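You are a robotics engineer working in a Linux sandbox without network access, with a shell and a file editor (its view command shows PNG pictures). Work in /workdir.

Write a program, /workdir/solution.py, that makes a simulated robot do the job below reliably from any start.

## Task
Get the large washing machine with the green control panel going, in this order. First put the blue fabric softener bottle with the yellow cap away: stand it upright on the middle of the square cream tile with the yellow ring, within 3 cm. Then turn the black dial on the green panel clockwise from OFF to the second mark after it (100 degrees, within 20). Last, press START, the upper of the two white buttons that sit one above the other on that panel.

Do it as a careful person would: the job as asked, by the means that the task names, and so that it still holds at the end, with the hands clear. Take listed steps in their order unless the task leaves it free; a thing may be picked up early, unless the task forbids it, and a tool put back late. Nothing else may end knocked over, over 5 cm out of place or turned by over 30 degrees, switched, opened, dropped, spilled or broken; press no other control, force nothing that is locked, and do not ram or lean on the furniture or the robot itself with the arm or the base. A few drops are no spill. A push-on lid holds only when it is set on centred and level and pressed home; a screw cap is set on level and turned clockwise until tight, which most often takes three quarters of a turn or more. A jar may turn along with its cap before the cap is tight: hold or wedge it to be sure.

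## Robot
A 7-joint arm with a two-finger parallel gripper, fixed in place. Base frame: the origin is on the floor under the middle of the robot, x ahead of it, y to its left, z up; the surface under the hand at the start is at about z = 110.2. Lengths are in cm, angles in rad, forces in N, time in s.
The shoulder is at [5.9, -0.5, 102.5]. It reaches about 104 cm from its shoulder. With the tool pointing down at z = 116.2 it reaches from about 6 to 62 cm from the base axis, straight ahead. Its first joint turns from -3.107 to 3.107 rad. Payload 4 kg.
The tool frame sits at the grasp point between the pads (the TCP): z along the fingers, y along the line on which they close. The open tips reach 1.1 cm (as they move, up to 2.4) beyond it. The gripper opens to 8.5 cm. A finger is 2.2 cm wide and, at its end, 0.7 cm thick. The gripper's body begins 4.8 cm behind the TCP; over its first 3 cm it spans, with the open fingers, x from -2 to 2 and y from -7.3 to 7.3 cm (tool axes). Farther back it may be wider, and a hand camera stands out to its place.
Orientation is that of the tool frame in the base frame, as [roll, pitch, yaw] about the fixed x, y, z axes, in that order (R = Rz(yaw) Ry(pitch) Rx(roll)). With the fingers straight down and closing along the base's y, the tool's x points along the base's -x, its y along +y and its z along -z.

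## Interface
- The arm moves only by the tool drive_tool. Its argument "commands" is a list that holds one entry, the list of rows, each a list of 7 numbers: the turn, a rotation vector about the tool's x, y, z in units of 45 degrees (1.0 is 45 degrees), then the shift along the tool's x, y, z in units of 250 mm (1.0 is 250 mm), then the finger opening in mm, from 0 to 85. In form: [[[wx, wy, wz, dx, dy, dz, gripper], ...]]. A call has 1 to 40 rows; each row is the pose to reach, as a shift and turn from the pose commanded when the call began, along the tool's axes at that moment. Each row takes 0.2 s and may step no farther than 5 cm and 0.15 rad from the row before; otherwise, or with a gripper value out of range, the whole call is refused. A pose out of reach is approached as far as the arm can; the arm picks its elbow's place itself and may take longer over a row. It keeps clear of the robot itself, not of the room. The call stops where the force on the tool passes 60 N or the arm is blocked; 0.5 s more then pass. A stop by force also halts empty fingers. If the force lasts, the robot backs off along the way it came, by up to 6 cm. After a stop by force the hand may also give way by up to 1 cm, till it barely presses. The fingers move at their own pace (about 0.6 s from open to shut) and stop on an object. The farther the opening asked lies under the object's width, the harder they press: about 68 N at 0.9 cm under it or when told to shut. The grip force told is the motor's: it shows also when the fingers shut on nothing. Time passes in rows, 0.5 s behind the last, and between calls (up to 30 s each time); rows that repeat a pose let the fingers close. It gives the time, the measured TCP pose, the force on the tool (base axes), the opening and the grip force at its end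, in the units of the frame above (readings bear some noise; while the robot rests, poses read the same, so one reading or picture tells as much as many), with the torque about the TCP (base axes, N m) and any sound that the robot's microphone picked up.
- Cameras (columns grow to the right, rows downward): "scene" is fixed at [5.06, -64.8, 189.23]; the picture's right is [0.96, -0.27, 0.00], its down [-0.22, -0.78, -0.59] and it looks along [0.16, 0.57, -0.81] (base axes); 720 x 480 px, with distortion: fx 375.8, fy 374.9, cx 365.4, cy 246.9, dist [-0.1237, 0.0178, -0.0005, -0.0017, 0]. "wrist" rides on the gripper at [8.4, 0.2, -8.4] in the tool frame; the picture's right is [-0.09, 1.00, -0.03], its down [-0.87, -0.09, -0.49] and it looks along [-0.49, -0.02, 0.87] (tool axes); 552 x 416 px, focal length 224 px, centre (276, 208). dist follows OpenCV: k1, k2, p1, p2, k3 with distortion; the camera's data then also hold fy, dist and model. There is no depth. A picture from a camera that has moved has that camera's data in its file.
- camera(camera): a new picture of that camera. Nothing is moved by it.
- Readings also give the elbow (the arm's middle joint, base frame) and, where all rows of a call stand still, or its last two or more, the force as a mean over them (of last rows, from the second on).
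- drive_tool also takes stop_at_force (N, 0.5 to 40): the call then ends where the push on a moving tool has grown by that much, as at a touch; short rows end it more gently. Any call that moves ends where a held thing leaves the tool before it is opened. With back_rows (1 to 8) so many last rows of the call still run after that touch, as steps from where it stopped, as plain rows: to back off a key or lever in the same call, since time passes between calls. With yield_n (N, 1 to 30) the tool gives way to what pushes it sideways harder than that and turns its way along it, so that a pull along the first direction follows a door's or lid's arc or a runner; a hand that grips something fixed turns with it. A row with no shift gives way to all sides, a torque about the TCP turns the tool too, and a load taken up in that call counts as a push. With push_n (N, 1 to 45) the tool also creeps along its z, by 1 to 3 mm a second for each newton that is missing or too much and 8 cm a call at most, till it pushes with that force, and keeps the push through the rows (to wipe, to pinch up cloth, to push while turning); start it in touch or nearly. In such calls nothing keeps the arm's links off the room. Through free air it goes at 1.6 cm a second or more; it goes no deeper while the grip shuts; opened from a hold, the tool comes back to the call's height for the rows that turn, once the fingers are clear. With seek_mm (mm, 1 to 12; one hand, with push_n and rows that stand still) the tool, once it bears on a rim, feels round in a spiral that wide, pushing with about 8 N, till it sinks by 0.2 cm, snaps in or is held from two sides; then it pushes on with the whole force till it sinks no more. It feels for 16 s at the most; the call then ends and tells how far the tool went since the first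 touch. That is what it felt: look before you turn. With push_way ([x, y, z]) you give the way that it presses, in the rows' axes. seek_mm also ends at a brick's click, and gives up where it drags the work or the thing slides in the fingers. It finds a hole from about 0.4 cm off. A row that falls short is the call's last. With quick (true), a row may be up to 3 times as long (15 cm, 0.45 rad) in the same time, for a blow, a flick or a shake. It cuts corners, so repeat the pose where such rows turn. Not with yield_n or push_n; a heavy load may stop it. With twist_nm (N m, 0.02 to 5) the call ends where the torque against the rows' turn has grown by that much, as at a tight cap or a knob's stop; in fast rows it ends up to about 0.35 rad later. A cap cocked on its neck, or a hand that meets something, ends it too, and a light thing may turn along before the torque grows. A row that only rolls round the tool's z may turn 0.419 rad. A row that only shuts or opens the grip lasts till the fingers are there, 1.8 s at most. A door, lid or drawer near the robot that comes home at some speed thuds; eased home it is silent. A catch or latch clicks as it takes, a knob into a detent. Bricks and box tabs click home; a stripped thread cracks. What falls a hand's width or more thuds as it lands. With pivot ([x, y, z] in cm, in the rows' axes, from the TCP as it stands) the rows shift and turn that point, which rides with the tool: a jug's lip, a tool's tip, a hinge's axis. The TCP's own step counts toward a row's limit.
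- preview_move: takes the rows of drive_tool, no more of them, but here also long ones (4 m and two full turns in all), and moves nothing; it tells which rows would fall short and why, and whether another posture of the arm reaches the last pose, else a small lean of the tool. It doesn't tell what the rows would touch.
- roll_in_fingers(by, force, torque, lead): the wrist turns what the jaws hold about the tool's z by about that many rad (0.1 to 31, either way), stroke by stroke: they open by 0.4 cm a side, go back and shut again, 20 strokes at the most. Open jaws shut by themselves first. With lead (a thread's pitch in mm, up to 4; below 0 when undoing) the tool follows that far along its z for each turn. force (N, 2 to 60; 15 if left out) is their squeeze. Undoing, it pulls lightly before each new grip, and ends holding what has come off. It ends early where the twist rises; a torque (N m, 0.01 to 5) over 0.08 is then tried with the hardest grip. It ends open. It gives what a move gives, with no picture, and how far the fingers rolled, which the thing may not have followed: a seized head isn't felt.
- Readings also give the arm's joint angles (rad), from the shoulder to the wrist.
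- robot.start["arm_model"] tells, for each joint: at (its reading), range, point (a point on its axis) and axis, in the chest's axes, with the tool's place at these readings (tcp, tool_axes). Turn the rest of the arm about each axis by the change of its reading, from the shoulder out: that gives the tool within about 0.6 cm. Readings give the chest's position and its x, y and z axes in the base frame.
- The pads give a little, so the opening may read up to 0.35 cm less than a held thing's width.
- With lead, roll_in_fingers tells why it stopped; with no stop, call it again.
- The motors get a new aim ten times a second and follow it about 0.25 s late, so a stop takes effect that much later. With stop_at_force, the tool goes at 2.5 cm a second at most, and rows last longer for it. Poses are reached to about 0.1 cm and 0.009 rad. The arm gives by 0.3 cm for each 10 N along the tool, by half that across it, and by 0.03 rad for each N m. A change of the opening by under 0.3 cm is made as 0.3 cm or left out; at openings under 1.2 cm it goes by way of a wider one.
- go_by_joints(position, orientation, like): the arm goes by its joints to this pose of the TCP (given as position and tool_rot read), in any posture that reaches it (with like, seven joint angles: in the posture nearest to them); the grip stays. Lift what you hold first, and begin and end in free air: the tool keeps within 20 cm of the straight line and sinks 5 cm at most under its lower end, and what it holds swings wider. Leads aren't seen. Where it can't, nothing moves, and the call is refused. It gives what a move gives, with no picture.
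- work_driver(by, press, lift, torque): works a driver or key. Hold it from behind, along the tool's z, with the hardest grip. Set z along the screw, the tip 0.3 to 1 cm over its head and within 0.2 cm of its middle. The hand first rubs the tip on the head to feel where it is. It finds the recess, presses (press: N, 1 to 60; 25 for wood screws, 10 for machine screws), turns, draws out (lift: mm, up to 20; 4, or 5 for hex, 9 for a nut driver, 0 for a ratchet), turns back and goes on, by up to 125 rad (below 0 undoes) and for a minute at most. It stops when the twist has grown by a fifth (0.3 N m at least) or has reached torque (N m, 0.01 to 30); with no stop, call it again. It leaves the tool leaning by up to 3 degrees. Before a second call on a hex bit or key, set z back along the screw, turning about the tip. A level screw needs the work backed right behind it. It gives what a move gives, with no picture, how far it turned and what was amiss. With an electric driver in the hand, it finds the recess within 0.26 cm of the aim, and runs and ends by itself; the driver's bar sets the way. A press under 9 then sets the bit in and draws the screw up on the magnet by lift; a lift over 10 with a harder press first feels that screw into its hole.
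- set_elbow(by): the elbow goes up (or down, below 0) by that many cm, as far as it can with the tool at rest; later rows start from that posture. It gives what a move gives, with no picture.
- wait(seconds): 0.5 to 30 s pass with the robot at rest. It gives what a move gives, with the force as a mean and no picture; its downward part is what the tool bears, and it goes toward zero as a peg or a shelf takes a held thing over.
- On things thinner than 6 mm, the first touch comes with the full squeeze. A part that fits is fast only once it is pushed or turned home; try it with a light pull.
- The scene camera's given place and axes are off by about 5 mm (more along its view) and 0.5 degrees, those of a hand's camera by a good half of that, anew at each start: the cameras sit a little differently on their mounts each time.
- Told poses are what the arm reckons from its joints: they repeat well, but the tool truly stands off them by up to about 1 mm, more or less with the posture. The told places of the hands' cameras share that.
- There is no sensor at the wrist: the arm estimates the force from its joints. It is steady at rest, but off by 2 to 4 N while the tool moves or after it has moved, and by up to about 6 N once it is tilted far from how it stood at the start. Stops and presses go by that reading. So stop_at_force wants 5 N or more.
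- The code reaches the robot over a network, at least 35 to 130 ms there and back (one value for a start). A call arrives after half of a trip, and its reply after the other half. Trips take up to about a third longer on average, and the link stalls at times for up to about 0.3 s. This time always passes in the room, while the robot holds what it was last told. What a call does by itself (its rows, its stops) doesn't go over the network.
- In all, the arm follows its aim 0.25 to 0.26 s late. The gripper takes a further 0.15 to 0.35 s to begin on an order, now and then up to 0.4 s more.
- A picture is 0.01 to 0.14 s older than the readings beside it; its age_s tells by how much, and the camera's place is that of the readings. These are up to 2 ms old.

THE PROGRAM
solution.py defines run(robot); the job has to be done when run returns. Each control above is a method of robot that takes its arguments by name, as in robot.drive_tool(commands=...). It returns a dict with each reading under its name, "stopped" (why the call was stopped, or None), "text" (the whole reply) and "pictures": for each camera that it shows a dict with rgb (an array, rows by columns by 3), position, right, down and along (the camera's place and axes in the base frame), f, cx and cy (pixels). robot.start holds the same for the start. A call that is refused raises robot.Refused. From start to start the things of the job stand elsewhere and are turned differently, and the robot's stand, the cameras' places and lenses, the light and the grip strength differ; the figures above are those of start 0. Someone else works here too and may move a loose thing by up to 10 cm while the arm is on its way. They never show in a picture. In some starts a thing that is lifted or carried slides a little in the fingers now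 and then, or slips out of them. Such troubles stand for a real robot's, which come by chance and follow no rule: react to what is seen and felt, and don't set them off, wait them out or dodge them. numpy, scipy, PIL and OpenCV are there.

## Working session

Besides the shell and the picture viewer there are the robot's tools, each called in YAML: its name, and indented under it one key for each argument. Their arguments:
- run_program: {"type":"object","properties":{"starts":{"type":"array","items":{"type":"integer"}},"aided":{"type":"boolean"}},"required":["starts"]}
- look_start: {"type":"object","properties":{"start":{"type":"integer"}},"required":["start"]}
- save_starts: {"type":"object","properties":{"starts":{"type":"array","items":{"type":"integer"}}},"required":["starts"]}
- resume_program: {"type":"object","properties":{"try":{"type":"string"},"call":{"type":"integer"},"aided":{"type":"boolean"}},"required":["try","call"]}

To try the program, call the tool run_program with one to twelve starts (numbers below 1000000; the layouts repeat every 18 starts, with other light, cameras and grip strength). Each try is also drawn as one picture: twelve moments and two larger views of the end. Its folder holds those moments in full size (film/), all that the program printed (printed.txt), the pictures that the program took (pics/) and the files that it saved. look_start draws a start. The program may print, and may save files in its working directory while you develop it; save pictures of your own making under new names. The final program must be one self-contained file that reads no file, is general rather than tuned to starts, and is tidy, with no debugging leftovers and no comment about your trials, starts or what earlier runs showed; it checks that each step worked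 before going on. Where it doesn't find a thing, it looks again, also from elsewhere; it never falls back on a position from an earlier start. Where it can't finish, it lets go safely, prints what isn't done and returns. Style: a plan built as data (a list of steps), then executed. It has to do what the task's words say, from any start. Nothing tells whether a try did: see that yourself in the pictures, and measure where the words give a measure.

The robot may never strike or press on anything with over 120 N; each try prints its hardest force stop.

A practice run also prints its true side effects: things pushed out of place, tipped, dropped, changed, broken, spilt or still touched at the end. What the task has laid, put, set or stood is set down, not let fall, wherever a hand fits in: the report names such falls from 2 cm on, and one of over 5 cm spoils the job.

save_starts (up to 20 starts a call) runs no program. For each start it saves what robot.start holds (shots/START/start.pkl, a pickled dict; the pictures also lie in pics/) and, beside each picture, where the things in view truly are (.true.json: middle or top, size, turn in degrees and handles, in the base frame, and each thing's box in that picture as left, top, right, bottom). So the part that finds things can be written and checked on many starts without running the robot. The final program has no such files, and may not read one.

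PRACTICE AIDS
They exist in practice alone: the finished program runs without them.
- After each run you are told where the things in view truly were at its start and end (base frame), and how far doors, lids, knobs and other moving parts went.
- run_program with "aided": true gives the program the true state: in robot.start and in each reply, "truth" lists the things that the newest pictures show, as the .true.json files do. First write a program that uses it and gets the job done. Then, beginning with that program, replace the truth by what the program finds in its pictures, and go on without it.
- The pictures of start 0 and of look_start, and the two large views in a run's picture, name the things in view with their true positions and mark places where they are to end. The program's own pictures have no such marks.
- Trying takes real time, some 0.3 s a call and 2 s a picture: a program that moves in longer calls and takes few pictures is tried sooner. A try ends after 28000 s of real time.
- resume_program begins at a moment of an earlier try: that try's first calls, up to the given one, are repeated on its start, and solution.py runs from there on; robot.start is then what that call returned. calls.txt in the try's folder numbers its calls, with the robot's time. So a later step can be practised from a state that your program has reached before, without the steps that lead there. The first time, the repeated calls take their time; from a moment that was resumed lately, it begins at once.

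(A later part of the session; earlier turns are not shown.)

```bash
cd /workdir && cut -c1-230 runs/007_start2/log.txt; ls runs/007_start2/film runs/007_start2/pics | head -70
```

```text
1 drive shift<raise_hand t 1.1 [49.22, 6.94, 120.97] F [0.0, -0.5, -1.3] w 8.53 0.1 q [-0.34  0.48 -1.06  0.9   0.46  1.95  2.65]   
2 drive head_for<raise_hand t 4.0 [42.06, -0.12, 132.55] F [0.3, -0.9, -2.0] w 8.53 0.1 q [-1.16 -0.24 -0.7   1.21 -0.36  1.62  2.23]   
3 drive head_for<raise_hand t 8.0 [43.97, 0.1, 145.48] F [0.6, 0.4, -1.6] w 8.53 0.1 q [-1.52 -0.45 -0.41  1.21 -1.02  1.6   0.64]   
4 go_by raise_elbow<raise_hand t 12.6 [44.0, -0.03, 145.5] F [1.0, -0.3, -2.8] w 8.53 0.0 q [-0.   -0.31  0.    1.21 -0.    1.23  0.  ]   
5 drive head_for<move<raise_elbow<raise_hand t 13.5 [44.01, 0.06, 145.49] F [0.6, -0.6, -2.5] w 8.53 0.1 q [ 0.   -0.32  0.01  1.23 -0.01  1.22  0.01]   
     raise_hand -> None
6 cam scene look<locate_bottle
     find_cap -> T[ 66.   37.  135.1] s1.000 n1
7 drive head_for<move<look_out<locate_bottle t 15.9 [47.82, 25.81, 152.89] F [1.4, -0.6, -0.1] w 8.53 0.1 q [ 0.21 -0.11 -0.25  1.02 -0.12  1.01  0.07]   
8 cam wrist look<look_out<locate_bottle
     find_cap -> T[ 65.   38.5 135.1] s1.000 n1
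9 cam scene look<locate_bottle
     locate_bottle -> None cap [ 65.36  38.42 135.3 ] tile None deck 110.200 [0. 0. 0.]
10 cam scene look<locate_tile
     find_ring -> ([ 72.5   24.75 111.1 ], 0.974)
11 drive head_for<move<look_out<locate_tile t 17.8 [48.75, 15.81, 146.31] F [-0.2, 0.9, -0.9] w 8.53 0.1 q [ 0.13 -0.12 -0.16  1.03 -0.07  1.25  0.04]   
12 cam wrist look<look_out<locate_tile
     find_ring -> ([ 72.75  26.75 111.1 ], 0.993)
13 cam scene look<locate_tile
     find_ring -> ([ 72.33  24.94 111.26], 0.981)
     locate_tile -> None cap [ 65.36  38.42 135.3 ] tile [ 72.58  26.44 111.26] deck 110.383 [-0.25 -1.5   0.  ]
     carrying_pitch -> 0.559
14 drive head_for<move<grasp_bottle<put_bottle_on t 20.7 [57.78, 33.52, 141.17] F [0.4, 0.2, -0.9] w 8.53 0.1 q [ 0.33  0.19 -0.35  0.94  0.13  1.02 -0.07]   
15 cam wrist look<grasp_bottle<put_bottle_on_tile
     find_cap -> T[ 65.86  38.42 135.3 ] s1.000 n1
     see_cap -> [ 65.69  38.63 134.94]
16 drive head_for<move<grasp_bottle<put_bottle_on t 23.1 [65.69, 38.56, 134.44] F [1.2, 0.5, -1.0] w 8.53 0.1 q [ 0.4   0.37 -0.32  0.92  0.22  0.85 -0.11]   
17 cam wrist look<grasp_bottle<put_bottle_on_tile
     find_cap -> T[ 65.19  38.63 134.94] s1.000 n1
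     see_cap -> [ 65.78  38.63 134.75]
18 drive grip<grasp_bottle<put_bottle_on_tile t 25.0 [65.72, 38.51, 134.45] F [0.9, -0.9, 1.9] w 4.91 38.8 q [ 0.4   0.37 -0.31  0.92  0.22  0.85 -0.11]   
19 cam wrist look<carry_bottle<put_bottle_on_tile
     find_cap -> T[ 65.22  39.01 134.45] s1.000 n1
     see_cap -> [ 65.77  38.83 134.65]
     cap_in_hand -> [0.05 0.32 0.2 ]
20 drive shift<carry_bottle<put_bottle_on_tile t 27.4 [65.76, 38.63, 137.06] F [1.7, 0.6, -11.9] w 4.91 39.4 q [ 0.42  0.4  -0.31  0.78  0.22  0.96 -0.09]   
21 cam wrist look<carry_bottle<put_bottle_on_tile
     find_cap -> T[ 65.26  38.63 137.06] s1.000 n1
     see_cap -> [ 65.78  38.92 137.19]
     cap_in_hand -> [0.02 0.29 0.13]
22 cam scene look<carry_bottle<put_bottle_on_tile
     find_ring -> ([ 72.33  24.94 111.26], 0.965)
     find_ring -> ([ 70.33  28.19 111.26], 0.006)
23 drive head_for<carry_bottle<put_bottle_on_tile t 29.3 [69.17, 32.53, 137.01] F [1.1, 1.4, -12.4] w 4.91 39.9 q [ 0.33  0.4  -0.29  0.79  0.19  0.95 -0.09]   
24 cam wrist look<carry_bottle<put_bottle_on_tile
     find_cap -> T[ 69.67  33.03 137.01] s1.000 n1
     see_cap -> [ 69.26  32.84 137.22]
     cap_in_hand -> [0.09 0.31 0.21]
25 cam scene look<carry_bottle<put_bottle_on_tile
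     find_ring -> ([ 72.33  24.94 111.26], 0.397)
     find_ring -> ([ 54.83  11.69 111.26], 0.000)
26 drive head_for<carry_bottle<put_bottle_on_tile t 31.4 [72.55, 26.41, 137.02] F [0.4, 0.4, -11.6] w 4.91 39.3 q [ 0.25  0.41 -0.26  0.77  0.18  0.96 -0.07]   
27 cam wrist look<carry_bottle<put_bottle_on_tile
     find_cap -> T[ 73.05  26.91 137.02] s1.000 n1
     see_cap -> [ 72.63  26.72 137.2 ]
     cap_in_hand -> [0.08 0.31 0.18]
28 cam scene look<carry_bottle<put_bottle_on_tile
     find_ring -> ([ 72.33  24.94 111.26], 0.115)
     find_ring -> ([ 84.33  36.44 111.26], 0.000)
29 drive shift<set_down<put_bottle_on_tile t 34.9 [72.48, 26.35, 135.38] F [0.1, 0.3, -6.4] w 4.91 39.5 q [ 0.24  0.39 -0.26  0.86  0.17  0.89 -0.08]  stopped in row 14: the force on the tool changed by as much as was ask 
30 drive grip<let_go<put_bottle_on_tile t 37.2 [72.55, 26.43, 135.08] F [-0.4, 1.2, -1.2] w 8.48 0.1 q [ 0.24  0.39 -0.26  0.87  0.17  0.88 -0.08]   
31 drive shift<let_go<put_bottle_on_tile t 39.4 [64.2, 23.09, 141.61] F [2.3, 0.3, -0.4] w 8.48 0.0 q [ 0.19  0.21 -0.28  0.9   0.11  1.03 -0.05]   
32 cam wrist look<put_bottle_on_tile
     find_cap -> T[ 71.98  26.35 136.18] s1.000 n1
     see_cap -> [ 72.39  26.64 135.82]
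33 cam scene look<put_bottle_on_tile
     find_ring -> ([ 84.08  21.69 111.26], 0.000)
     find_ring -> ([ 83.58  35.19 111.26], 0.000)
     put_bottle_on_tile -> None cap [ 72.39  26.64 135.82] tile [ 72.58  26.44 111.26] deck 110.383 [-0.25 -1.5   0.  ]
34 drive head_for<rise<locate_panel t 40.4 [64.2, 23.12, 143.23] F [0.1, 0.4, -1.7] w 8.48 0.1 q [ 0.2   0.24 -0.27  0.8   0.12  1.1  -0.05]   
35 cam wrist look<locate_panel
     find_panel -> ([ 69.77  58.44 112.08], 0.742)
36 drive head_for<move<locate_panel t 43.3 [46.24, 36.81, 144.2] F [1.0, 1.5, -0.4] w 8.48 0.0 q [ 0.28 -0.05 -0.42  1.2  -0.06  0.85  0.04]   
37 go_by raise_elbow<locate_panel t 46.2 [46.16, 36.83, 144.26] F [1.1, 0.7, -1.0] w 8.48 0.1 q [ 0.7  -0.05 -0.04  1.2  -0.01  0.86  0.  ]   
38 drive head_for<move<raise_elbow<locate_panel t 47.0 [46.23, 36.76, 144.33] F [0.5, 0.7, -0.7] w 8.48 0.0 q [ 0.69 -0.05 -0.04  1.2  -0.02  0.85  0.02]   
39 cam wrist look<locate_panel
     find_panel -> ([ 69.41  58.1  112.08], 0.742)
     find_controls -> (T[ 55.43  77.3  119.41] s1.000 n1, T[ 77.07  53.19 120.39] s1.000 n1, T[ 75.61  51.85 114.94] s1.000 n1)
40 drive head_for<move<sight_controls<locate_pane t 50.2 [46.7, 51.78, 128.32] F [0.6, 0.6, -1.1] w 8.48 0.0 q [ 1.17  0.15  0.17  1.58  0.84  0.32 -0.93]   
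41 cam wrist look<sight_controls<locate_panel
     fit_controls -> None (T[ 55.35  77.49 118.99] s0.972 n2, T[ 77.67  53.39 119.94] s0.991 n2, T[ 75.95  52.   114.49] s0.993 n2) [-0.69 -0.63  0.34]
42 drive head_for<move<sight_controls<locate_pane t 52.7 [46.94, 52.02, 127.93] F [1.7, 1.1, -0.5] w 8.48 0.1 q [ 1.11  0.16  0.1   1.59  0.95  0.3  -0.51]   
43 cam wrist look<sight_controls<locate_panel
     fit_controls -> None (T[ 55.6   77.36 118.75] s0.973 n3, T[ 77.97  53.23 119.66] s0.994 n3, T[ 76.26  51.83 114.16] s0.995 n3) [-0.67 -0.64  0.37]
44 drive head_for<move<sight_controls<locate_pane t 55.2 [47.77, 51.74, 128.48] F [0.9, 0.8, -1.0] w 8.48 0.1 q [ 1.14  0.17  0.18  1.53  0.6   0.33 -1.2 ]   
45 cam wrist look<sight_controls<locate_panel
     fit_controls -> None (T[ 55.66  77.36 118.66] s0.973 n4, T[ 78.03  53.2  119.6 ] s0.994 n4, T[ 76.35  51.8  114.08] s0.994 n4) [-0.68 -0.64  0.37]
     locate_panel -> None cap [ 72.39  26.64 135.82] tile [ 72.58  26.44 111.26] deck 110.383 [-0.25 -1.5   0.  ]
46 drive head_for<move<sight_controls<turn_dial t 57.1 [48.82, 71.08, 122.26] F [1.6, 0.6, -0.3] w 8.48 0.0 q [ 1.32  0.63  0.31  1.05  0.55  0.41 -1.66]   
47 cam wrist look<sight_controls<turn_dial
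     fit_controls -> None (T[ 55.64  77.3  118.71] s0.973 n5, T[ 78.02  53.22 119.58] s0.993 n4, T[ 76.34  51.82 114.07] s0.994 n4) [-0.67 -0.64  0.37]
48 drive head_for<move<sight_controls<turn_dial t 60.8 [48.86, 70.85, 122.35] F [0.0, 0.2, -0.3] w 8.48 0.2 q [ 1.14  0.62 -0.04  1.06  0.96  0.49 -0.16]   
49 cam wrist look<sight_controls<turn_dial
     fit_controls -> None (T[ 55.7   77.45 118.6 ] s0.978 n6, T[ 77.78  53.17 119.72] s0.988 n5, T[ 76.49  51.88 114.  ] s0.999 n5) [-0.7  -0.65  0.3 ]
50 drive head_for<move<turn_dial t 62.1 [53.24, 75.05, 119.66] F [1.6, 0.3, -0.4] w 8.48 0.0 q [ 1.15  0.78  0.03  0.9   1.    0.42 -0.23]   
51 drive shift<grip_dial<turn_dial t 65.3 [55.01, 76.69, 118.92] F [-0.7, -1.2, 0.1] w 8.53 0.2 q [ 1.11  0.85 -0.03  0.78  0.96  0.46 -0.14]  stopped in row 13: the force on the tool changed by as much as was ask 
52 drive shift<grip_dial<turn_dial t 66.5 [54.08, 75.91, 119.38] F [1.9, 1.6, -1.4] w 8.48 0.0 q [ 1.13  0.81  0.    0.84  0.99  0.44 -0.19]   
53 drive grip<grip_dial<turn_dial t 67.8 [54.05, 75.89, 119.31] F [1.8, 1.0, 0.7] w 5.31 40.0 q [ 1.13  0.81  0.    0.84  0.98  0.44 -0.18]   
54 drive roll<stroke_dial<turn_dial t 68.8 [54.01, 75.86, 119.32] F [-1.2, 0.7, -0.9] w 5.31 40.1 q [ 1.14  0.81  0.04  0.85  0.95  0.42 -0.36]   
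55 drive roll<stroke_dial<turn_dial t 69.7 [54.0, 75.84, 119.32] F [-4.6, -3.3, -0.7] w 5.27 40.1 q [ 1.16  0.81  0.07  0.85  0.91  0.41 -0.51]   
56 drive roll<stroke_dial<turn_dial t 70.9 [53.97, 75.81, 119.35] F [-3.3, -1.4, -0.7] w 5.25 40.1 q [ 1.17  0.8   0.11  0.86  0.87  0.4  -0.67]   
57 drive roll<stroke_dial<turn_dial t 71.8 [53.93, 75.77, 119.39] F [-3.4, -2.7, -0.9] w 5.25 39.0 q [ 1.18  0.8   0.14  0.85  0.82  0.39 -0.81]   
58 drive roll<stroke_dial<turn_dial t 72.8 [53.9, 75.75, 119.41] F [-4.5, -0.9, 0.1] w 5.21 38.1 q [ 1.2   0.8   0.19  0.86  0.78  0.38 -0.97] click  
59 drive roll<stroke_dial<turn_dial t 73.7 [53.88, 75.73, 119.42] F [-4.7, -5.4, -0.4] w 5.21 37.3 q [ 1.22  0.8   0.22  0.86  0.73  0.37 -1.12]   
60 drive roll<stroke_dial<turn_dial t 74.7 [53.85, 75.71, 119.43] F [-3.6, -5.6, -0.5] w 5.17 36.2 q [ 1.23  0.81  0.26  0.87  0.68  0.36 -1.27]   
61 drive roll<stroke_dial<turn_dial t 75.6 [53.82, 75.68, 119.45] F [-4.4, -4.2, 1.0] w 5.17 35.4 q [ 1.24  0.81  0.3   0.86  0.62  0.36 -1.4 ]   
62 drive roll<stroke_dial<turn_dial t 76.6 [53.78, 75.66, 119.45] F [-7.4, -7.3, 0.7] w 5.12 35.0 q [ 1.26  0.81  0.34  0.87  0.56  0.35 -1.54]   
63 drive roll<stroke_dial<turn_dial t 77.5 [53.74, 75.62, 119.47] F [-7.5, -10.0, -1.3] w 5.08 33.3 q [ 1.27  0.81  0.38  0.87  0.5   0.34 -1.68] click  
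64 drive grip<turn_dial t 79.7 [53.73, 75.58, 119.52] F [0.6, 0.1, -0.8] w 8.53 0.1 q [ 1.28  0.81  0.38  0.87  0.5   0.34 -1.69]   
65 drive shift<turn_dial t 81.2 [51.28, 73.26, 120.53] F [1.6, 0.9, -0.5] w 8.53 0.1 q [ 1.36  0.72  0.46  1.03  0.52  0.29 -1.74]   
66 drive head_for<move<turn_dial t 82.1 [50.14, 72.28, 121.0] F [1.7, 1.5, 0.2] w 8.53 0.0 q [ 1.41  0.69  0.51  1.09  0.54  0.27 -1.77]   
67 cam wrist look<turn_dial
     read_pointer -> 1.728
     turn_dial -> None
68 drive head_for<move<press_start t 84.4 [45.92, 68.37, 122.87] F [1.0, 0.3, 0.2] w 8.53 0.0 q [ 1.47  0.54  0.45  1.28  0.9   0.29 -1.2 ]   
69 drive grip<press_start t 85.9 [45.95, 68.34, 122.91] F [0.5, 0.6, -0.4] w 0.0 31.4 q [ 1.46  0.54  0.45  1.28  0.9   0.29 -1.2 ]   
     pressing_yaw -> -0.175
70 drive head_for<move<sight_controls<press_start t 89.0 [66.52, 46.17, 123.9] F [1.3, 0.0, -0.7] w 0.0 32.5 q [ 0.81  0.4   0.16  1.43  0.82  0.09 -0.9 ]   
71 cam wrist look<sight_controls<press_start
     fit_controls -> None (T[ 55.64  77.39 118.66] s0.982 n6, T[ 77.94  53.08 119.76] s0.993 n6, T[ 76.51  51.74 114.08] s1.005 n6) [-0.69 -0.65  0.33]
72 drive head_for<move<sight_controls<press_start t 90.9 [70.73, 48.27, 122.57] F [0.7, 0.1, -1.1] w 0.0 31.7 q [ 0.7   0.52  0.03  1.28  0.79  0.13 -0.83]   
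73 cam wrist look<sight_controls<press_start
     fit_controls -> None (T[ 55.62  77.38 118.66] s0.983 n6, T[ 77.95  53.06 119.78] s0.995 n7, T[ 76.51  51.7  114.08] s0.998 n7) [-0.69 -0.64  0.33]
74 drive head_for<move<press_start t 92.2 [74.2, 49.62, 121.47] F [0.4, 0.5, -1.1] w 0.0 32.5 q [ 0.6   0.61 -0.1   1.15  0.77  0.16 -0.74]   
75 drive head_for<move<press_start t 93.2 [75.68, 50.94, 120.79] F [0.3, 0.9, -0.8] w 0.0 31.3 q [ 0.62  0.67 -0.09  1.08  0.77  0.19 -0.74]   
76 drive press<press_start t 94.5 [76.36, 51.55, 120.32] F [-11.4, -9.7, 0.4] w 0.0 29.2 q [ 0.61  0.7  -0.12  1.03  0.76  0.22 -0.71]   
77 drive shift<press_start t 95.6 [75.04, 50.35, 120.96] F [1.7, -0.3, 0.1] w 0.0 31.6 q [ 0.62  0.64 -0.07  1.11  0.76  0.17 -0.75]   
78 drive head_for<move<press_start t 97.1 [65.17, 44.82, 124.7] F [1.3, 0.2, -0.9] w 0.0 31.6 q [ 0.83  0.35  0.2   1.48  0.78  0.07 -0.87]   
79 cam wrist look<is_running<press_start
80 wait wait<is_running<press_start t 98.8 [65.15, 44.82, 124.64] F [1.5, 0.4, -1.0] w 0.0 31.5 q [ 0.83  0.35  0.2   1.48  0.78  0.07 -0.87]   
81 cam wrist look<is_running<press_start
     display_changed -> True
     press_start -> None
runs/007_start2/film:
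00_0s.png
01_14s.png
02_16s.png
03_18s.png
04_28s.png
05_32s.png
06_39s.png
07_53s.png
08_66s.png
09_78s.png
10_91s.png
11_99s.png

runs/007_start2/pics:
000_scene.json
000_scene.png
000_wrist.json
000_wrist.png
008_scene.json
008_scene.png
010_wrist.json
010_wrist.png
011_scene.json
011_scene.png
012_scene.json
012_scene.png
014_wrist.json
014_wrist.png
015_scene.json
015_scene.png
017_wrist.json
017_wrist.png
019_wrist.json
019_wrist.png
022_wrist.json
022_wrist.png
024_wrist.json
024_wrist.png
025_scene.json
025_scene.png
027_wrist.json
027_wrist.png
028_scene.json
028_scene.png
030_wrist.json
030_wrist.png
031_scene.json
031_scene.png
036_wrist.json
036_wrist.png
037_scene.json
037_scene.png
039_wrist.json
039_wrist.png
044_wrist.json
044_wrist.png
046_wrist.json
046_wrist.png
049_wrist.json
049_wrist.png
051_wrist.json
051_wrist.png
053_wrist.json
053_wrist.png
056_wrist.json
056_wrist.png
077_wrist.json
077_wrist.png
082_wrist.json
```

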